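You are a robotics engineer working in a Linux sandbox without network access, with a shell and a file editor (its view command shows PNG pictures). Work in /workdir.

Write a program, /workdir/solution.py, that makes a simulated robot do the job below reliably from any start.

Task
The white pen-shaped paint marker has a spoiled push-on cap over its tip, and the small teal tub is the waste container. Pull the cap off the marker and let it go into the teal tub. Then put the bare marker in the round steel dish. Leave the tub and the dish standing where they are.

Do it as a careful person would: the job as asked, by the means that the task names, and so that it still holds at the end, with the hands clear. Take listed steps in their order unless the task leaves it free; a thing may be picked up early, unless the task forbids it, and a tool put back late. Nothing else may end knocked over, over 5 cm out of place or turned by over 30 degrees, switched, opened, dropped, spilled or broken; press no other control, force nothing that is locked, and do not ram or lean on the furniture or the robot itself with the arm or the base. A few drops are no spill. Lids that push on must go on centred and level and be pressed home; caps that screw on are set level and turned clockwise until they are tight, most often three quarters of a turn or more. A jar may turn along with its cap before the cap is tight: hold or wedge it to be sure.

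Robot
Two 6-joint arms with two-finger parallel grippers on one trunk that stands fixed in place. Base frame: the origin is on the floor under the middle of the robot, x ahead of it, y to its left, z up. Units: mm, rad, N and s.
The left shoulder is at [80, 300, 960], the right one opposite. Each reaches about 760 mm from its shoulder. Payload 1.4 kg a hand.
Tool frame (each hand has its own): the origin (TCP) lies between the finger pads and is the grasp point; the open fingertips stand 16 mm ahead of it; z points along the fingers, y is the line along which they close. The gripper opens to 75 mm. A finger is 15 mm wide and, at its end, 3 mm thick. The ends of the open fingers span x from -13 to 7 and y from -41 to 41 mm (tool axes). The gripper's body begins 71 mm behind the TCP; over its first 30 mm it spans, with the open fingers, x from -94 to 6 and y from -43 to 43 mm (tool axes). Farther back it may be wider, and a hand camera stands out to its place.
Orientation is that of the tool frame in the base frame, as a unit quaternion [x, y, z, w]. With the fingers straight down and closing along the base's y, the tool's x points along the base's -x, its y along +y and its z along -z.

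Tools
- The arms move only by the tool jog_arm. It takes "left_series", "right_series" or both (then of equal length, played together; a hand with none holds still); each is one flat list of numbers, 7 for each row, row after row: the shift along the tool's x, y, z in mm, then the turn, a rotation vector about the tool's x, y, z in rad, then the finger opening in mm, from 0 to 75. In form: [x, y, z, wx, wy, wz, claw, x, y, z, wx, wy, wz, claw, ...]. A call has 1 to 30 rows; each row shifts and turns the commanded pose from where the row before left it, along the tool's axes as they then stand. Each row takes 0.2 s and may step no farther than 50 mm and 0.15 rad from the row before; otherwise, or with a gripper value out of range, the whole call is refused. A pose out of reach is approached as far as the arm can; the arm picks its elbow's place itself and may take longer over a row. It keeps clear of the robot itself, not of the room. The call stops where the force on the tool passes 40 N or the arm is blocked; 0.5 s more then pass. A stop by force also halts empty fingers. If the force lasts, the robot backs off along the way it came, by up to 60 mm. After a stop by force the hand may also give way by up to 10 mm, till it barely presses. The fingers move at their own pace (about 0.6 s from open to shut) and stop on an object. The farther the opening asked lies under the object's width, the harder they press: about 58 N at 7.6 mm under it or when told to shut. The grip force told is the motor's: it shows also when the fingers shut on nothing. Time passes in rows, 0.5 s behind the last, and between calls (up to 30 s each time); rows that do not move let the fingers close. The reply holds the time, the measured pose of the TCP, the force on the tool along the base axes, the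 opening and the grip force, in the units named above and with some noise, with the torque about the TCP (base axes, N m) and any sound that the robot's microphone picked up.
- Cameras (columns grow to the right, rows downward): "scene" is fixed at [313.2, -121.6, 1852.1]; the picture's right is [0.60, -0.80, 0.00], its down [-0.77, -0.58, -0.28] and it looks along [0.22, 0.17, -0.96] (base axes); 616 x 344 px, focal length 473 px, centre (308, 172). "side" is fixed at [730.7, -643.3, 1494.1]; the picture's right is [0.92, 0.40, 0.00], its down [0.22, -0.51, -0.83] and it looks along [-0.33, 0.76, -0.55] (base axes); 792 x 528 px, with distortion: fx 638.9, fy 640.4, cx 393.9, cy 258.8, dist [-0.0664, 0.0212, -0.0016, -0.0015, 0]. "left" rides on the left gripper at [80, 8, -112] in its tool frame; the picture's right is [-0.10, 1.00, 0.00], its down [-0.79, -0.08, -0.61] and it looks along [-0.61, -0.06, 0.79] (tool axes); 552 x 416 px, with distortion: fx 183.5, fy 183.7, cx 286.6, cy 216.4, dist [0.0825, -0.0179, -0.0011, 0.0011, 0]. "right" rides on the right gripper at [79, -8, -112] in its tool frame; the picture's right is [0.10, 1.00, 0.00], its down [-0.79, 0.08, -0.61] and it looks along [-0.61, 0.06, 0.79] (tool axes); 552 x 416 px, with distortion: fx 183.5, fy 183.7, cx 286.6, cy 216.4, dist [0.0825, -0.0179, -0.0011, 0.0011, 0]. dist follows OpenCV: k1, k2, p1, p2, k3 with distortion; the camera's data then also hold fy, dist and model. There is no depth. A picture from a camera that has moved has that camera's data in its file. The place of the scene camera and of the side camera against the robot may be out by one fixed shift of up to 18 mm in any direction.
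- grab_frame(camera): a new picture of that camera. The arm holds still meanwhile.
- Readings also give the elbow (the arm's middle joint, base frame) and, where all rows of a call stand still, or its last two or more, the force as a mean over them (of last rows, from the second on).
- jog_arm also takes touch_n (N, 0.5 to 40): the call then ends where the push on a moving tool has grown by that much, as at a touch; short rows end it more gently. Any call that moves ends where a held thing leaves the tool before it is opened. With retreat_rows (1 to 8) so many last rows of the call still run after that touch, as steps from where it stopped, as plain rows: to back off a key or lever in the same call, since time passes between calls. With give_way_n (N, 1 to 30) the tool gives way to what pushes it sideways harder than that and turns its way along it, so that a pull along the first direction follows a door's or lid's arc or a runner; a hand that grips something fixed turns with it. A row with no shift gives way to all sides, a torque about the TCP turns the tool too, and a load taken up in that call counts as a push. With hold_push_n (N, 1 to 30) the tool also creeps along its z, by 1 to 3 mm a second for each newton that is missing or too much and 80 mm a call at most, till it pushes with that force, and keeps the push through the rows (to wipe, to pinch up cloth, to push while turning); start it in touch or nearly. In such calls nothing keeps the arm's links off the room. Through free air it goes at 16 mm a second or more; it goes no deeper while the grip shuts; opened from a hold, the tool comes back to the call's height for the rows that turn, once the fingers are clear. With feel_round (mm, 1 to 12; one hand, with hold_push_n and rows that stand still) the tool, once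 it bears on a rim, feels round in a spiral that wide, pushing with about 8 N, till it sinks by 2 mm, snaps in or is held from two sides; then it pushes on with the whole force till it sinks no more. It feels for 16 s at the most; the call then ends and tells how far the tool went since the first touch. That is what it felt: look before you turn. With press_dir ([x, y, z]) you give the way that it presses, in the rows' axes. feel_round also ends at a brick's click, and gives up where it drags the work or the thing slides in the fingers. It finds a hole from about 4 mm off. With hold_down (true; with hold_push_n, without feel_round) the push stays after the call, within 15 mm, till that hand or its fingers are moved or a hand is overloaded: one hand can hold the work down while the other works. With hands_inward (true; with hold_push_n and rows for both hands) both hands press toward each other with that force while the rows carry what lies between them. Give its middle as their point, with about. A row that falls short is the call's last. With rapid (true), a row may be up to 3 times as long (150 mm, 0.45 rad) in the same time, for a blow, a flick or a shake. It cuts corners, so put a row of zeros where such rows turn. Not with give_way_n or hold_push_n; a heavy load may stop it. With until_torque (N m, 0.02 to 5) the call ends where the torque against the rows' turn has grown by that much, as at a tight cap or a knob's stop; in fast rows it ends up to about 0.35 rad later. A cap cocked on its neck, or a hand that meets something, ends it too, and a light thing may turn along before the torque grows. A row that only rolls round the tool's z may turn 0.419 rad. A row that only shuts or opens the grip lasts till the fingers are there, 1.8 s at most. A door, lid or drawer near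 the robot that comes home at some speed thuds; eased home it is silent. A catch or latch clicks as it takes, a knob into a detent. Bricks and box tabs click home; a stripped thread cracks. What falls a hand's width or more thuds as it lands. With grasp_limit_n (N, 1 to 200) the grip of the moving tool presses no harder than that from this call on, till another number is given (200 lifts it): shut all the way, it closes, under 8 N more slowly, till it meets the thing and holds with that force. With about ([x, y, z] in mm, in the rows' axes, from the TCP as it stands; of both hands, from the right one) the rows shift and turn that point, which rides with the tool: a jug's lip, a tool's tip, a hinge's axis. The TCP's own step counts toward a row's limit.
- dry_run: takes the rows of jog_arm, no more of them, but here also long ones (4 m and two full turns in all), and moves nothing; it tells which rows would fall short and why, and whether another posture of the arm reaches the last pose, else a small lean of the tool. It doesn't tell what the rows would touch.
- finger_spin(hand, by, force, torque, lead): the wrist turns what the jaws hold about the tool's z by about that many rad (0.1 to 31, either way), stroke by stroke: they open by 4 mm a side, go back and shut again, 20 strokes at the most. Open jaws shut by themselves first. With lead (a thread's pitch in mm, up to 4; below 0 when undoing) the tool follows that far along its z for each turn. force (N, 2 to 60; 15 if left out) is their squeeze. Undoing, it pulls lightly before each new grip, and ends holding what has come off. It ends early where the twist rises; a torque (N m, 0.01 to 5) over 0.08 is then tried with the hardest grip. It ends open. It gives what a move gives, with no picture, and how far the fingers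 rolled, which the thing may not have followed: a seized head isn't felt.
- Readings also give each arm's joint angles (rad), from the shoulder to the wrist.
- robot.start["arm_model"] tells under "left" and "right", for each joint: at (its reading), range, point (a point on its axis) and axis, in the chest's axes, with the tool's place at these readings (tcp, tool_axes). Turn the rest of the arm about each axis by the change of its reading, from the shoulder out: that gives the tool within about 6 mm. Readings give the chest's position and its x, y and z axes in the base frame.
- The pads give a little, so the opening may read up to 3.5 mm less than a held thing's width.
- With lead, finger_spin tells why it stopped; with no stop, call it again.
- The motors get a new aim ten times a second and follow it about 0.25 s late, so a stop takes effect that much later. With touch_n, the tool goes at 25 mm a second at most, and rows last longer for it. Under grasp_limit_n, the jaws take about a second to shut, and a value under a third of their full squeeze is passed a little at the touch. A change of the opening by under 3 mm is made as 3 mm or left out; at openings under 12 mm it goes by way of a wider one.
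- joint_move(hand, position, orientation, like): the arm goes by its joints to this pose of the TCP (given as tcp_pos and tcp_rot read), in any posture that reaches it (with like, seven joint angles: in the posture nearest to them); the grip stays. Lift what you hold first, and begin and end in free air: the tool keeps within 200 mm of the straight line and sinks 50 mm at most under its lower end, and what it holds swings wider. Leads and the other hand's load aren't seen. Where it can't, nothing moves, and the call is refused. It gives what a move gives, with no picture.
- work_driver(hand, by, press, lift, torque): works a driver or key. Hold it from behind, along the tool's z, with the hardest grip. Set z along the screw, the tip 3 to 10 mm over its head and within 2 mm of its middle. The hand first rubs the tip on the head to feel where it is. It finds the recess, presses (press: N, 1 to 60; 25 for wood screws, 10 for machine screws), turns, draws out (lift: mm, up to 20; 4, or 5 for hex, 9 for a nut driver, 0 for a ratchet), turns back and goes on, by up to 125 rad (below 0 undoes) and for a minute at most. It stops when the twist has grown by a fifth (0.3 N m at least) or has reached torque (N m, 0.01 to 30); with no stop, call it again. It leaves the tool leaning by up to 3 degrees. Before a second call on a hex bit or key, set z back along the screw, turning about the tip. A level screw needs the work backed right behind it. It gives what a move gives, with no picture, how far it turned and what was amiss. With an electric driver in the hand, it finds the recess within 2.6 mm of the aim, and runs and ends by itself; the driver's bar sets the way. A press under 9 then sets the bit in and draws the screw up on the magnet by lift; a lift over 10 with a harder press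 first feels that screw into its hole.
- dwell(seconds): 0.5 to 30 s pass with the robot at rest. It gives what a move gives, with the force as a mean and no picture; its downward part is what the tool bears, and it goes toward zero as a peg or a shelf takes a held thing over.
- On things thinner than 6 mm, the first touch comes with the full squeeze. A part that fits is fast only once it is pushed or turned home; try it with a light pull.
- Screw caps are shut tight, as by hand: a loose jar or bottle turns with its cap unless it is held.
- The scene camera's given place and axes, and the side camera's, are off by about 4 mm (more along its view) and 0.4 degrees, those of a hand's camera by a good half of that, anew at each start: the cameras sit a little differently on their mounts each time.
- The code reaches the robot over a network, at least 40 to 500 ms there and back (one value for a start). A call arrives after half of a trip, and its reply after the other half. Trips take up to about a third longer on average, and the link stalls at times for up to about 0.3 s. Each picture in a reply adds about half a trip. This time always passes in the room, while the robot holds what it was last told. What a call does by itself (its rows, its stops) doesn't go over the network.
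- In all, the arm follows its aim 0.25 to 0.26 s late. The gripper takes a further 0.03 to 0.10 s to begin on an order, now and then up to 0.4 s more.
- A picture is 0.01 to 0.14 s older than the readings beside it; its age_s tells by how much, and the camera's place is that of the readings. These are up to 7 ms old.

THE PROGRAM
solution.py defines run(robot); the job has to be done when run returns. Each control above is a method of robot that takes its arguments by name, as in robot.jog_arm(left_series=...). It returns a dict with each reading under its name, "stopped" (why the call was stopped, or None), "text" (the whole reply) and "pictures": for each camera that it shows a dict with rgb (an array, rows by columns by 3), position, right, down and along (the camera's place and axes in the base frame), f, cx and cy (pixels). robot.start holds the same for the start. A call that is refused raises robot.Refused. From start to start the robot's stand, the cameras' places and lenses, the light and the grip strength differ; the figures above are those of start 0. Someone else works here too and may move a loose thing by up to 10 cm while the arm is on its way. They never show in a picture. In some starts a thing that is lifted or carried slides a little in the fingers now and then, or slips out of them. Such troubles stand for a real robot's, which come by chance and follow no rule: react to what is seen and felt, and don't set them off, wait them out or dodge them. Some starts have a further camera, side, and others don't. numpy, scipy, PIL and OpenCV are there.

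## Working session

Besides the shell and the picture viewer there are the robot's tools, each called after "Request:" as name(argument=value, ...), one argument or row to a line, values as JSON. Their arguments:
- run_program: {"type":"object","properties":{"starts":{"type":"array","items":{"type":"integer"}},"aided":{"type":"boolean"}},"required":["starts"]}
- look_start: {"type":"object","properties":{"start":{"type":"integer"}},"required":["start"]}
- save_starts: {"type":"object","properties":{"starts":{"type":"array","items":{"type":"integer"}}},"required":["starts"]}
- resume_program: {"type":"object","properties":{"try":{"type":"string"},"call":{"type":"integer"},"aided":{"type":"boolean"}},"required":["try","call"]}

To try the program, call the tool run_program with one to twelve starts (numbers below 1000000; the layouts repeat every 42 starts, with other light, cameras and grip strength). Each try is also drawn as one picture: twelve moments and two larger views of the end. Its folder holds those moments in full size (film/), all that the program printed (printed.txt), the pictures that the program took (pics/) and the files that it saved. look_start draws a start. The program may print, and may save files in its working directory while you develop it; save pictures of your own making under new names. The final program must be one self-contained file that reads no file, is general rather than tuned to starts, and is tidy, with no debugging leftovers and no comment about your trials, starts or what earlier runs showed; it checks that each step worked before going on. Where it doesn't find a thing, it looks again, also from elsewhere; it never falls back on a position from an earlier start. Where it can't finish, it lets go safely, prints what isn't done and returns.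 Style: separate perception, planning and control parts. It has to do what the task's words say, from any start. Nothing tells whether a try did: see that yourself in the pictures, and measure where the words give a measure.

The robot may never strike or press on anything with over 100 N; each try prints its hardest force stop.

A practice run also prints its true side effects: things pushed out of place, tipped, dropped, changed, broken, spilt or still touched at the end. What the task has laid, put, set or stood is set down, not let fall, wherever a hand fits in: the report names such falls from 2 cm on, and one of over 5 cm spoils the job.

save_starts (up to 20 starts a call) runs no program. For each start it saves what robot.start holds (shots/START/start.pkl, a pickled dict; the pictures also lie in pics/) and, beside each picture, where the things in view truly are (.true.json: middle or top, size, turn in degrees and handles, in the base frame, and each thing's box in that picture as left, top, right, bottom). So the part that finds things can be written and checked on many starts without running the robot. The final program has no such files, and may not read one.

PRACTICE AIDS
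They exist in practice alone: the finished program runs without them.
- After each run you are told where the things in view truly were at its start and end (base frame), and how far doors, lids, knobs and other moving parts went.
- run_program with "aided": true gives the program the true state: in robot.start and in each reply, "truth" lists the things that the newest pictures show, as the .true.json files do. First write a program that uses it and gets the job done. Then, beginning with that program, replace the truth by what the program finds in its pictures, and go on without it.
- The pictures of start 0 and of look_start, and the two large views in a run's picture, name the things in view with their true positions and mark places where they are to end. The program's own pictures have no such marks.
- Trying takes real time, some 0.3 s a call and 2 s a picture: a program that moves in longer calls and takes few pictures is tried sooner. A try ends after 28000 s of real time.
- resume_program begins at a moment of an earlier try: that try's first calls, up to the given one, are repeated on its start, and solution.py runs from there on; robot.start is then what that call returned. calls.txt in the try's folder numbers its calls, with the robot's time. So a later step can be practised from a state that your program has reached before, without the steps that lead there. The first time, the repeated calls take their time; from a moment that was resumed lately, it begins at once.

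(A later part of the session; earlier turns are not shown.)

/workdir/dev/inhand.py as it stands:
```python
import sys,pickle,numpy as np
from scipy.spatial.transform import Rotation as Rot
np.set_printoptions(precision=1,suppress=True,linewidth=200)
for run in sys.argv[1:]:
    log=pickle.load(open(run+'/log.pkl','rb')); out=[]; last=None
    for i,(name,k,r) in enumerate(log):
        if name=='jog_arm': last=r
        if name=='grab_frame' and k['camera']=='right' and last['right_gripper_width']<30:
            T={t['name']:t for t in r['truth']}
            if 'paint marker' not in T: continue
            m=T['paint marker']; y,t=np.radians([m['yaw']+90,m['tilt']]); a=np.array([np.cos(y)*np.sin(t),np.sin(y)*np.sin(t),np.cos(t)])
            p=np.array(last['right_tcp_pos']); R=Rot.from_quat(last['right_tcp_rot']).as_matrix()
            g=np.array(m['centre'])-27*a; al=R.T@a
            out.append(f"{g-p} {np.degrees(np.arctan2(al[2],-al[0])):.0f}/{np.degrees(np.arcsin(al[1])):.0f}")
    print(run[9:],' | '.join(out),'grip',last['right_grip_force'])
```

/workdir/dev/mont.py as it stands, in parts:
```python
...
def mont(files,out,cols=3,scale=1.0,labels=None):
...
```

View /workdir/runs/007_start12/film.png

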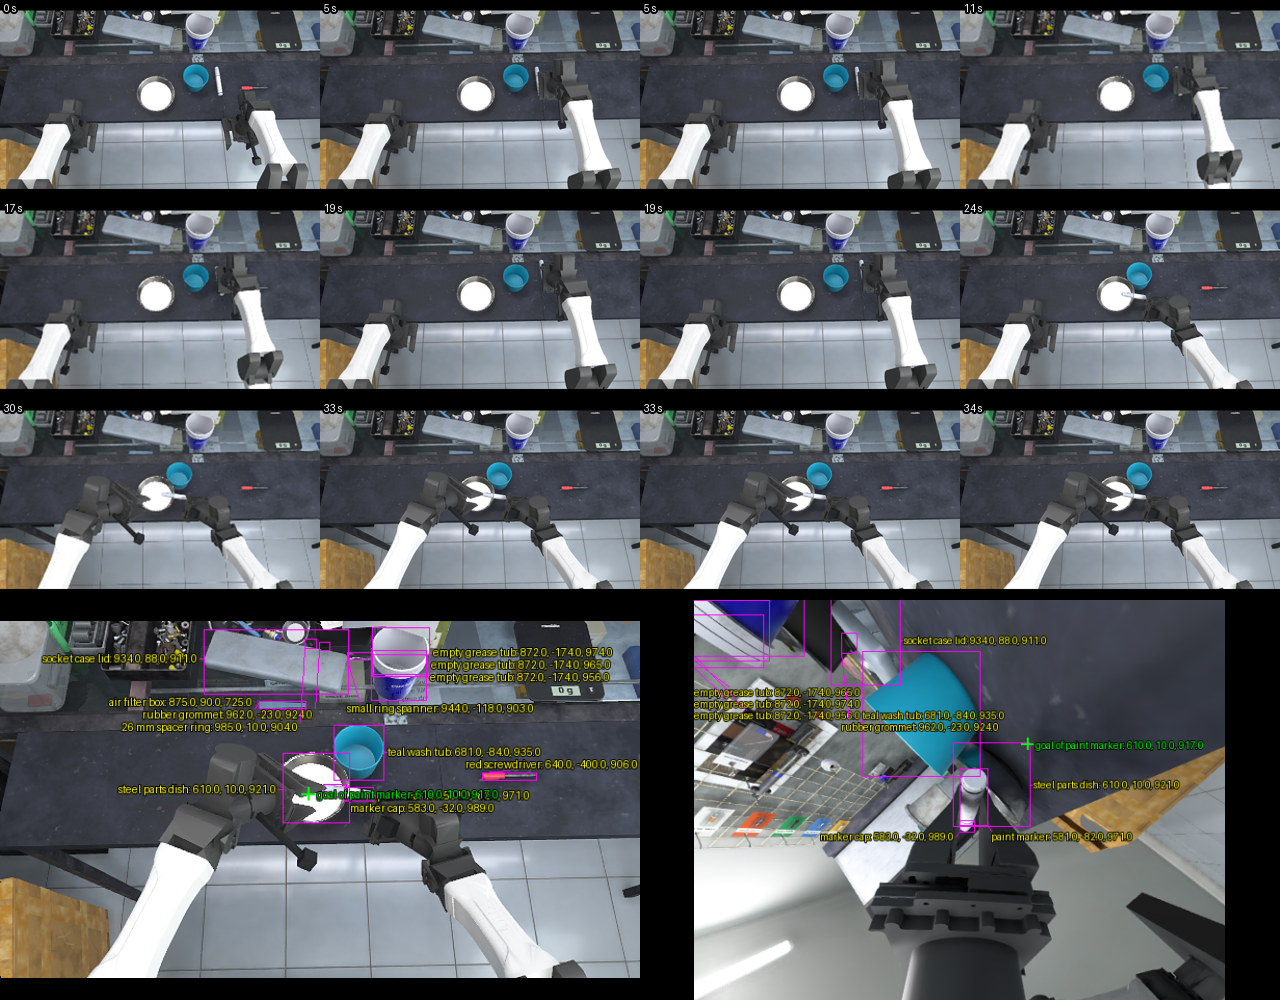

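Request:
run_program(
  starts=[16,17,19,21,23,25,28,31,34,37,40,55],
  aided=true,
)

```text
start 16: the program ran to its end; ended at 29 s after 28 calls; force stops 0; side effects: paint marker is still touched; picture: runs/008_start16/film.png
truly, at the start (base frame, mm): paint marker middle [665.0, -153.0, 909.0], turned -88.0 degrees; steel parts dish middle [610.0, 110.0, 921.0], turned -90.0 degrees; red screwdriver middle [640.0, -300.0, 906.0], turned -90.0 degrees; marker cap middle [717.0, -151.0, 909.0], turned -88.0 degrees; teal wash tub middle [670.0, -50.0, 935.0], turned -90.0 degrees
truly, at the end (base frame, mm): paint marker middle [563.0, -76.0, 1010.0], turned -13.0 degrees; steel parts dish middle [610.0, 110.0, 921.0], turned -90.0 degrees; marker cap middle [572.0, -27.0, 1028.0], turned -13.0 degrees; teal wash tub middle [670.0, -50.0, 935.0], turned -90.0 degrees; red screwdriver middle [640.0, -300.0, 906.0], turned -90.0 degrees; empty grease tub middle [872.0, -74.0, 974.0], turned -30.0 degrees; empty grease tub middle [872.0, -74.0, 965.0], turned -60.0 degrees; empty grease tub middle [872.0, -74.0, 956.0], turned -90.0 degrees; small ring spanner middle [944.0, -18.0, 903.0], turned 82.0 degrees; fuse set box middle [865.0, 40.0, 715.0], turned -93.0 degrees
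truly, parts that move: counting scale tare button slides from 0 (shut) to 2 (open) mm: -0 at the start, -0 to -0 on the way, -0 at the end
[0.382, 0.48, 0.0, 1.166, 0.674, 1.215, 1.461] [0.314, 0.223, 0.0, 2.054, -0.431, 1.143, -0.988]

start 17: the program ran to its end; ended at 26 s after 28 calls; force stops 0; side effects: paint marker is still touched; picture: runs/008_start17/film.png
truly, at the start (base frame, mm): paint marker middle [665.0, -253.0, 909.0], turned -88.0 degrees; steel parts dish middle [610.0, 10.0, 921.0], turned -90.0 degrees; red screwdriver middle [640.0, -400.0, 906.0], turned -90.0 degrees; teal wash tub middle [670.0, -150.0, 935.0], turned -90.0 degrees; marker cap middle [717.0, -251.0, 909.0], turned -88.0 degrees
truly, at the end (base frame, mm): paint marker middle [563.0, -84.0, 1015.0], turned -8.0 degrees; steel parts dish middle [610.0, 10.0, 921.0], turned -90.0 degrees; marker cap middle [569.0, -34.0, 1032.0], turned -8.0 degrees; teal wash tub middle [670.0, -150.0, 935.0], turned -90.0 degrees; red screwdriver middle [640.0, -400.0, 906.0], turned -90.0 degrees; empty grease tub middle [872.0, -174.0, 974.0], turned -30.0 degrees; empty grease tub middle [872.0, -174.0, 965.0], turned -60.0 degrees; empty grease tub middle [872.0, -174.0, 956.0], turned -90.0 degrees; small ring spanner middle [944.0, -118.0, 903.0], turned 82.0 degrees; rubber grommet middle [962.0, -23.0, 924.0], turned -91.0 degrees; socket case lid middle [934.0, 88.0, 911.0], turned -15.0 degrees
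truly, parts that move: counting scale tare button slides from 0 (shut) to 2 (open) mm: -0 at the start, -0 to -0 on the way, -0 at the end
[0.382, 0.48, 0.0, 1.166, 0.681, 1.215, 1.461] [0.311, 0.225, 0.0, 2.049, -0.426, 1.148, -0.995]

start 19: the program ran to its end; ended at 28 s after 28 calls; force stops 0; side effects: paint marker is still touched; picture: runs/008_start19/film.png
truly, at the start (base frame, mm): paint marker middle [665.0, -203.0, 909.0], turned -88.0 degrees; steel parts dish middle [610.0, 60.0, 921.0], turned -90.0 degrees; red screwdriver middle [640.0, -350.0, 906.0], turned -90.0 degrees; marker cap middle [717.0, -201.0, 909.0], turned -88.0 degrees; teal wash tub middle [670.0, -100.0, 935.0], turned -90.0 degrees
truly, at the end (base frame, mm): paint marker middle [568.0, -83.0, 1005.0], turned -9.0 degrees; steel parts dish middle [610.0, 60.0, 921.0], turned -90.0 degrees; marker cap middle [575.0, -34.0, 1022.0], turned -9.0 degrees; teal wash tub middle [670.0, -100.0, 935.0], turned -90.0 degrees; red screwdriver middle [640.0, -350.0, 906.0], turned -90.0 degrees; empty grease tub middle [872.0, -124.0, 974.0], turned -30.0 degrees; empty grease tub middle [872.0, -124.0, 965.0], turned -60.0 degrees; empty grease tub middle [872.0, -124.0, 956.0], turned -90.0 degrees; small ring spanner middle [944.0, -68.0, 903.0], turned 82.0 degrees; fuse set box middle [865.0, -10.0, 715.0], turned -93.0 degrees; rubber grommet middle [962.0, 27.0, 924.0], turned -91.0 degrees
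truly, parts that move: counting scale tare button slides from 0 (shut) to 2 (open) mm: -0 at the start, -0 to -0 on the way, -0 at the end
[0.391, 0.473, 0.0, 1.166, 0.681, 1.223, 1.464] [0.309, 0.223, 0.0, 2.051, -0.426, 1.143, -0.993]

start 21: the program ran to its end; ended at 25 s after 28 calls; force stops 0; side effects: paint marker is still touched; picture: runs/008_start21/film.png
truly, at the start (base frame, mm): paint marker middle [665.0, -253.0, 909.0], turned -88.0 degrees; steel parts dish middle [610.0, 10.0, 921.0], turned -90.0 degrees; red screwdriver middle [640.0, -400.0, 906.0], turned -90.0 degrees; teal wash tub middle [670.0, -150.0, 935.0], turned -90.0 degrees; marker cap middle [717.0, -251.0, 909.0], turned -88.0 degrees
truly, at the end (base frame, mm): paint marker middle [552.0, -78.0, 1040.0], turned -13.0 degrees; steel parts dish middle [610.0, 10.0, 921.0], turned -90.0 degrees; marker cap middle [561.0, -29.0, 1057.0], turned -13.0 degrees; teal wash tub middle [670.0, -150.0, 935.0], turned -90.0 degrees; red screwdriver middle [640.0, -400.0, 906.0], turned -90.0 degrees; empty grease tub middle [872.0, -174.0, 974.0], turned -30.0 degrees; empty grease tub middle [872.0, -174.0, 965.0], turned -60.0 degrees; empty grease tub middle [872.0, -174.0, 956.0], turned -90.0 degrees; small ring spanner middle [944.0, -118.0, 903.0], turned 82.0 degrees; rubber grommet middle [962.0, -23.0, 924.0], turned -91.0 degrees; socket case lid middle [934.0, 88.0, 911.0], turned -15.0 degrees
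truly, parts that move: counting scale tare button slides from 0 (shut) to 2 (open) mm: -0 at the start, -0 to -0 on the way, -0 at the end
[0.384, 0.487, 0.0, 1.155, 0.679, 1.215, 1.461] [0.307, 0.229, 0.0, 2.047, -0.429, 1.143, -0.991]

start 23: the program ran to its end; ended at 34 s after 28 calls; force stops 0; side effects: paint marker is still touched; picture: runs/008_start23/film.png
truly, at the start (base frame, mm): paint marker middle [665.0, -203.0, 909.0], turned -88.0 degrees; steel parts dish middle [610.0, 60.0, 921.0], turned -90.0 degrees; red screwdriver middle [640.0, -350.0, 906.0], turned -90.0 degrees; marker cap middle [717.0, -201.0, 909.0], turned -88.0 degrees; teal wash tub middle [670.0, -100.0, 935.0], turned -90.0 degrees
truly, at the end (base frame, mm): paint marker middle [551.0, -78.0, 1038.0], turned -10.0 degrees; steel parts dish middle [610.0, 60.0, 921.0], turned -90.0 degrees; marker cap middle [557.0, -28.0, 1053.0], turned -10.0 degrees; teal wash tub middle [670.0, -100.0, 935.0], turned -90.0 degrees; red screwdriver middle [640.0, -350.0, 906.0], turned -90.0 degrees; empty grease tub middle [872.0, -124.0, 974.0], turned -30.0 degrees; empty grease tub middle [872.0, -124.0, 965.0], turned -60.0 degrees; empty grease tub middle [872.0, -124.0, 956.0], turned -90.0 degrees; small ring spanner middle [944.0, -68.0, 903.0], turned 82.0 degrees
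truly, parts that move: counting scale tare button slides from 0 (shut) to 2 (open) mm: -0 at the start, -0 to -0 on the way, -0 at the end
[0.386, 0.482, 0.0, 1.161, 0.681, 1.218, 1.463] [0.311, 0.222, 0.0, 2.047, -0.419, 1.152, -0.993]

start 25: the program ran to its end; ended at 30 s after 28 calls; force stops 0; side effects: paint marker is still touched; picture: runs/008_start25/film.png
truly, at the start (base frame, mm): paint marker middle [715.0, -203.0, 909.0], turned -88.0 degrees; steel parts dish middle [660.0, 60.0, 921.0], turned -90.0 degrees; red screwdriver middle [690.0, -350.0, 906.0], turned -90.0 degrees; teal wash tub middle [720.0, -100.0, 935.0], turned -90.0 degrees; marker cap middle [767.0, -201.0, 909.0], turned -88.0 degrees
truly, at the end (base frame, mm): paint marker middle [619.0, -85.0, 1006.0], turned -15.0 degrees; steel parts dish middle [660.0, 60.0, 921.0], turned -90.0 degrees; marker cap middle [631.0, -35.0, 1019.0], turned -15.0 degrees; teal wash tub middle [720.0, -100.0, 935.0], turned -90.0 degrees; red screwdriver middle [690.0, -350.0, 906.0], turned -90.0 degrees; empty grease tub middle [922.0, -124.0, 974.0], turned -30.0 degrees; empty grease tub middle [922.0, -124.0, 965.0], turned -60.0 degrees; empty grease tub middle [922.0, -124.0, 956.0], turned -90.0 degrees; small ring spanner middle [994.0, -68.0, 903.0], turned 82.0 degrees; rubber grommet middle [1012.0, 27.0, 924.0], turned -91.0 degrees
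truly, parts that move: counting scale tare button slides from 0 (shut) to 2 (open) mm: -0 at the start, -0 to -0 on the way, -0 at the end
[0.344, 0.752, 0.0, 0.714, 0.864, 1.187, 1.431] [0.218, 0.424, 0.0, 1.868, -0.522, 0.929, -0.972]

start 28: the program ran to its end; ended at 24 s after 28 calls; force stops 0; side effects: paint marker is still touched; picture: runs/008_start28/film.png
truly, at the start (base frame, mm): paint marker middle [715.0, -203.0, 909.0], turned -88.0 degrees; steel parts dish middle [660.0, 60.0, 921.0], turned -90.0 degrees; red screwdriver middle [690.0, -350.0, 906.0], turned -90.0 degrees; teal wash tub middle [720.0, -100.0, 935.0], turned -90.0 degrees; marker cap middle [767.0, -201.0, 909.0], turned -88.0 degrees
truly, at the end (base frame, mm): paint marker middle [606.0, -89.0, 1015.0], turned -9.0 degrees; steel parts dish middle [660.0, 60.0, 921.0], turned -90.0 degrees; marker cap middle [614.0, -40.0, 1034.0], turned -9.0 degrees; teal wash tub middle [720.0, -100.0, 935.0], turned -90.0 degrees; red screwdriver middle [690.0, -350.0, 906.0], turned -90.0 degrees; empty grease tub middle [922.0, -124.0, 974.0], turned -30.0 degrees; empty grease tub middle [922.0, -124.0, 965.0], turned -60.0 degrees; empty grease tub middle [922.0, -124.0, 956.0], turned -90.0 degrees; small ring spanner middle [994.0, -68.0, 903.0], turned 82.0 degrees; rubber grommet middle [1012.0, 27.0, 924.0], turned -91.0 degrees; fuse set box middle [915.0, -10.0, 715.0], turned -93.0 degrees
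truly, parts that move: counting scale tare button slides from 0 (shut) to 2 (open) mm: -0 at the start, -0 to -0 on the way, -0 at the end
[0.342, 0.756, 0.0, 0.71, 0.86, 1.183, 1.431] [0.222, 0.428, 0.0, 1.866, -0.525, 0.932, -0.967]

start 31: the program ran to its end; ended at 25 s after 28 calls; force stops 0; side effects: paint marker is still touched; picture: runs/008_start31/film.png
truly, at the start (base frame, mm): paint marker middle [665.0, -203.0, 909.0], turned -88.0 degrees; steel parts dish middle [610.0, 60.0, 921.0], turned -90.0 degrees; red screwdriver middle [640.0, -350.0, 906.0], turned -90.0 degrees; marker cap middle [717.0, -201.0, 909.0], turned -88.0 degrees; teal wash tub middle [670.0, -100.0, 935.0], turned -90.0 degrees
truly, at the end (base frame, mm): paint marker middle [571.0, -84.0, 997.0], turned -8.0 degrees; steel parts dish middle [610.0, 60.0, 921.0], turned -90.0 degrees; marker cap middle [578.0, -35.0, 1016.0], turned -8.0 degrees; teal wash tub middle [670.0, -100.0, 935.0], turned -90.0 degrees; red screwdriver middle [640.0, -350.0, 906.0], turned -90.0 degrees; empty grease tub middle [872.0, -124.0, 974.0], turned -30.0 degrees; empty grease tub middle [872.0, -124.0, 965.0], turned -60.0 degrees; empty grease tub middle [872.0, -124.0, 956.0], turned -90.0 degrees; small ring spanner middle [944.0, -68.0, 903.0], turned 82.0 degrees; fuse set box middle [865.0, -10.0, 715.0], turned -93.0 degrees; rubber grommet middle [962.0, 27.0, 924.0], turned -91.0 degrees
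truly, parts that move: counting scale tare button slides from 0 (shut) to 2 (open) mm: -0 at the start, -0 to -0 on the way, -0 at the end
[0.382, 0.487, 0.0, 1.154, 0.681, 1.215, 1.461] [0.309, 0.225, 0.0, 2.049, -0.424, 1.148, -0.995]

start 34: the program ran to its end; ended at 37 s after 28 calls; force stops 0; side effects: paint marker is still touched; picture: runs/008_start34/film.png
truly, at the start (base frame, mm): paint marker middle [665.0, -203.0, 909.0], turned -88.0 degrees; steel parts dish middle [610.0, 60.0, 921.0], turned -90.0 degrees; red screwdriver middle [640.0, -350.0, 906.0], turned -90.0 degrees; marker cap middle [717.0, -201.0, 909.0], turned -88.0 degrees; teal wash tub middle [670.0, -100.0, 935.0], turned -90.0 degrees
truly, at the end (base frame, mm): paint marker middle [565.0, -85.0, 1012.0], turned -12.0 degrees; steel parts dish middle [610.0, 60.0, 921.0], turned -90.0 degrees; marker cap middle [574.0, -36.0, 1030.0], turned -12.0 degrees; teal wash tub middle [670.0, -100.0, 935.0], turned -90.0 degrees; red screwdriver middle [640.0, -350.0, 906.0], turned -90.0 degrees; empty grease tub middle [872.0, -124.0, 974.0], turned -30.0 degrees; empty grease tub middle [872.0, -124.0, 965.0], turned -60.0 degrees; empty grease tub middle [872.0, -124.0, 956.0], turned -90.0 degrees; small ring spanner middle [944.0, -68.0, 903.0], turned 82.0 degrees; rubber grommet middle [962.0, 27.0, 924.0], turned -91.0 degrees; fuse set box middle [865.0, -10.0, 715.0], turned -93.0 degrees
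truly, parts that move: counting scale tare button slides from 0 (shut) to 2 (open) mm: -0 at the start, -0 to -0 on the way, -0 at the end
[0.384, 0.478, 0.0, 1.169, 0.674, 1.215, 1.459] [0.307, 0.225, 0.0, 2.053, -0.433, 1.141, -0.995]

start 37: the program ran to its end; ended at 31 s after 28 calls; force stops 0; side effects: teal tub tipped; teal tub was pushed out of place; paint marker is still touched; picture: runs/008_start37/film.png
truly, at the start (base frame, mm): paint marker middle [665.0, -203.0, 909.0], turned -88.0 degrees; steel parts dish middle [610.0, 60.0, 921.0], turned -90.0 degrees; red screwdriver middle [640.0, -350.0, 906.0], turned -90.0 degrees; marker cap middle [717.0, -201.0, 909.0], turned -88.0 degrees; teal wash tub middle [670.0, -100.0, 935.0], turned -90.0 degrees
truly, at the end (base frame, mm): paint marker middle [594.0, -94.0, 1040.0], turned -42.0 degrees; steel parts dish middle [610.0, 60.0, 921.0], turned -90.0 degrees; marker cap middle [629.0, -55.0, 1036.0], turned -42.0 degrees; teal wash tub middle [627.0, -38.0, 981.0], turned -117.0 degrees; red screwdriver middle [640.0, -350.0, 906.0], turned -90.0 degrees; empty grease tub middle [872.0, -124.0, 974.0], turned -30.0 degrees; empty grease tub middle [872.0, -124.0, 965.0], turned -60.0 degrees; empty grease tub middle [872.0, -124.0, 956.0], turned -90.0 degrees; small ring spanner middle [944.0, -68.0, 903.0], turned 82.0 degrees; rubber grommet middle [962.0, 27.0, 924.0], turned -91.0 degrees; socket case lid middle [934.0, 138.0, 911.0], turned -15.0 degrees
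truly, parts that move: counting scale tare button slides from 0 (shut) to 2 (open) mm: -0 at the start, -0 to -0 on the way, -0 at the end
[0.384, 0.485, 0.0, 1.157, 0.675, 1.211, 1.461] [0.3, 0.204, 0.0, 2.033, -0.494, 1.182, -1.0]

start 40: the program ran to its end; ended at 29 s after 28 calls; force stops 0; side effects: paint marker is still touched; picture: runs/008_start40/film.png
truly, at the start (base frame, mm): paint marker middle [665.0, -203.0, 909.0], turned -88.0 degrees; steel parts dish middle [610.0, 60.0, 921.0], turned -90.0 degrees; red screwdriver middle [640.0, -350.0, 906.0], turned -90.0 degrees; marker cap middle [717.0, -201.0, 909.0], turned -88.0 degrees; teal wash tub middle [670.0, -100.0, 935.0], turned -90.0 degrees
truly, at the end (base frame, mm): paint marker middle [557.0, -75.0, 1034.0], turned -13.0 degrees; steel parts dish middle [610.0, 60.0, 921.0], turned -90.0 degrees; marker cap middle [566.0, -25.0, 1050.0], turned -13.0 degrees; teal wash tub middle [670.0, -100.0, 935.0], turned -90.0 degrees; red screwdriver middle [640.0, -350.0, 906.0], turned -90.0 degrees; empty grease tub middle [872.0, -124.0, 974.0], turned -30.0 degrees; empty grease tub middle [872.0, -124.0, 965.0], turned -60.0 degrees; empty grease tub middle [872.0, -124.0, 956.0], turned -90.0 degrees; small ring spanner middle [944.0, -68.0, 903.0], turned 82.0 degrees; rubber grommet middle [962.0, 27.0, 924.0], turned -91.0 degrees
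truly, parts that move: counting scale tare button slides from 0 (shut) to 2 (open) mm: -0 at the start, -0 to -0 on the way, -0 at the end
[0.384, 0.49, 0.0, 1.143, 0.691, 1.213, 1.463] [0.309, 0.227, 0.0, 2.051, -0.431, 1.145, -0.993]

start 55: the program ran to its end; ended at 25 s after 28 calls; force stops 0; side effects: paint marker is still touched; picture: runs/008_start55/film.png
truly, at the start (base frame, mm): paint marker middle [715.0, -203.0, 909.0], turned -88.0 degrees; steel parts dish middle [660.0, 60.0, 921.0], turned -90.0 degrees; red screwdriver middle [690.0, -350.0, 906.0], turned -90.0 degrees; teal wash tub middle [720.0, -100.0, 935.0], turned -90.0 degrees; marker cap middle [767.0, -201.0, 909.0], turned -88.0 degrees
truly, at the end (base frame, mm): paint marker middle [606.0, -78.0, 1032.0], turned -13.0 degrees; steel parts dish middle [660.0, 60.0, 921.0], turned -90.0 degrees; marker cap middle [614.0, -28.0, 1050.0], turned -13.0 degrees; teal wash tub middle [720.0, -100.0, 935.0], turned -90.0 degrees; red screwdriver middle [690.0, -350.0, 906.0], turned -90.0 degrees; empty grease tub middle [922.0, -124.0, 974.0], turned -30.0 degrees; empty grease tub middle [922.0, -124.0, 965.0], turned -60.0 degrees; empty grease tub middle [922.0, -124.0, 956.0], turned -90.0 degrees; small ring spanner middle [994.0, -68.0, 903.0], turned 82.0 degrees
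truly, parts that move: counting scale tare button slides from 0 (shut) to 2 (open) mm: -0 at the start, -0 to -0 on the way, -0 at the end
[0.346, 0.761, 0.0, 0.698, 0.866, 1.189, 1.435] [0.223, 0.429, 0.0, 1.866, -0.525, 0.937, -0.965]
```

```bash
cd /workdir; python3 dev/inhand.py runs/008_start*; for d in runs/008_start*; do echo $d $(grep -B100 close $d/out.txt | grep MOVED | head -3;  grep "MOVED [ts]" $d/out.txt); done
```

```text
start16 [ -0.8   1.6 -10.3] 40/-1 | [ -0.8   0.9 -12.1] 40/-1 | [  0.9  -3.4 -11.6] 40/4 | [  5.2   2.3 -13.6] 43/-3 grip 54.9
start17 [-2.7 -1.4 -9.5] 40/1 | [ -3.4  -0.3 -11.6] 40/-0 | [ -0.7  -6.7 -11.7] 40/9 | [ 5.4 -3.9 -9.1] 40/1 grip 58.2
start19 [ -2.4  -0.3 -14.5] 40/-0 | [ -2.7  -0.7 -17.2] 40/-1 | [  0.2  -6.  -18.3] 40/6 | [ 10.6  -2.5 -19.5] 40/-1 grip 50.6
start21 [-1.2  0.6  3.2] 39/0 | [-1.4  0.3  2.5] 39/0 | [-1.1 -5.3  5.7] 38/9 | [-7.1  2.7 15.9] 43/-3 grip 49.9
start23 [-1.3  0.5  1. ] 39/3 | [-1.  -1.3 -0.1] 39/3 | [-0.6 -4.3  3. ] 39/11 | [-6.9  2.4 13.6] 42/0 grip 54.9
start25 [ -2.1  -0.8 -12.6] 49/0 | [ -2.2   3.1 -15.2] 55/-8 | [ -0.6  -1.8 -14.9] 56/-1 | [  8.8  -2.5 -14.9] 56/-1 grip 58.3
start28 [-3.9 -3.7 -7.5] 49/-2 | [-3.9 -1.6 -8.9] 48/-4 | [-3.  -7.7 -8.3] 48/7 | [-1.5 -7.5 -8.4] 47/-2 grip 59.6
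start31 [ -0.8  -4.  -18.8] 40/-1 | [ -1.   -2.8 -21.1] 40/-2 | [  1.6  -7.1 -23.1] 40/5 | [ 13.5  -3.2 -27.7] 38/-1 grip 55.8
start34 [-3.2  1.5 -9.2] 40/-3 | [ -3.4   2.1 -10.7] 39/-3 | [ -2.8  -2.9 -10.6] 40/4 | [  5.9  -3.3 -12.2] 42/-3 grip 53.7
start37 [-0.9 -0.4 -8.9] 39/1 | [ -0.9  -1.1 -10. ] 39/-0 | [  3.8   9.4 -14.6] 85/-23 | [11.1 -0.9 -6.8] 80/1 grip 54.3
start40 [-1.3  4.9 -0.1] 39/1 | [-1.8  3.2 -1.6] 38/1 | [-0.3 -1.1  1.5] 39/8 | [-2.6  5.1 10.8] 44/-2 grip 58.9
start55 [0.  1.2 0. ] 47/-0 | [-2.   1.5 -1.6] 48/-1 | [ 0.8 -4.8  2.1] 47/7 | [-3.6  2.7 10.3] 51/-3 grip 53.0
runs/008_start16 MOVED paint marker [666.0, -150.0, 909.0, -89.0, 90]
runs/008_start17
runs/008_start19 MOVED paint marker [665.0, -201.0, 909.0, -88.0, 90]
runs/008_start21
runs/008_start23 MOVED paint marker [664.0, -202.0, 909.0, -85.0, 90]
runs/008_start25
runs/008_start28 MOVED paint marker [715.0, -209.0, 909.0, -90.0, 90]
runs/008_start31 MOVED paint marker [666.0, -208.0, 909.0, -89.0, 90]
runs/008_start34 MOVED paint marker [665.0, -204.0, 909.0, -91.0, 90]
runs/008_start37 MOVED teal wash tub [628.0, -40.0, 980.0, -116.0, 64]
runs/008_start40 MOVED paint marker [665.0, -196.0, 909.0, -87.0, 90]
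runs/008_start55 MOVED paint marker [715.0, -200.0, 909.0, -88.0, 90]
```

```bash
cd /workdir; cat > dev/data.py <<'E'
import pickle,json,glob,cv2,numpy as np
def load(run):
    log=pickle.load(open(run+'/log.pkl','rb')); last=log[0][2]; out=[]
    for i,(name,k,r) in enumerate(log):
        if 'right_tcp_pos' in r: last=r
        for c,p in r.get('pictures',{}).items():
            if 'png' in p:
                p=dict(p); p['rgb']=cv2.imdecode(np.frombuffer(p['png'],np.uint8),1)
                out.append(dict(i=i,cam=c,pic=p,state=last,truth={t['name']:t for t in r.get('truth',[])},start=log[0][2]))
    return out
def shot(s):
    st=pickle.load(open(f'shots/{s}/start.pkl','rb')); T={}
    for f in glob.glob(f'shots/{s}/pics/*.true.json'):
        for t in json.load(open(f))['things']: T[t['name']]=t
    return st,T
def proj(p,X):
    d=np.array(X)-p['position']; return np.array([d@p['right'],d@p['down']])/(d@p['along'])*p['f']+[p['cx'],p['cy']], p['f']/(d@p['along'])
E
cat > dev/z.py <<'E'
import sys; sys.path.insert(0,'dev')
from data import *; from mont import mont
ims=[]
def crop(p,X,r):
    uv,s=proj(p,X); r=int(r*s); im=cv2.copyMakeBorder(p['rgb'][...,::-1].copy(),200,200,200,200,0); u,v=(uv+200).astype(int)
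    return cv2.resize(im[v-r:v+r,u-r:u+r],(300,300),interpolation=cv2.INTER_CUBIC)
for s in (1,6,8,17,25,44): st,T=shot(s); ims.append(crop(st['pictures']['scene'],T['steel parts dish']['centre'],100))
for s in (7,10,17,23,34,55):
    D=[d for d in load(glob.glob(f'runs/00[78]_start{s}')[0]) if d['cam']=='left'][1]; ims.append(crop(D['pic'],D['truth']['steel parts dish']['centre'],130))
for s in (7,10,17,23,34,55):
    D=[d for d in load(glob.glob(f'runs/00[78]_start{s}')[0]) if d['cam']=='right'][-1]; ims.append(crop(D['pic'],D['truth']['steel parts dish']['centre'],130))
for s in (7,10,17,23,34,55):
    D=[d for d in load(glob.glob(f'runs/00[78]_start{s}')[0]) if d['cam']=='left'][2]; ims.append(crop(D['pic'],D['truth']['paint marker']['centre'],110))
mont(ims,'dev/m1.png',6)
E
python3 dev/z.py
```

```text
(no output)
```

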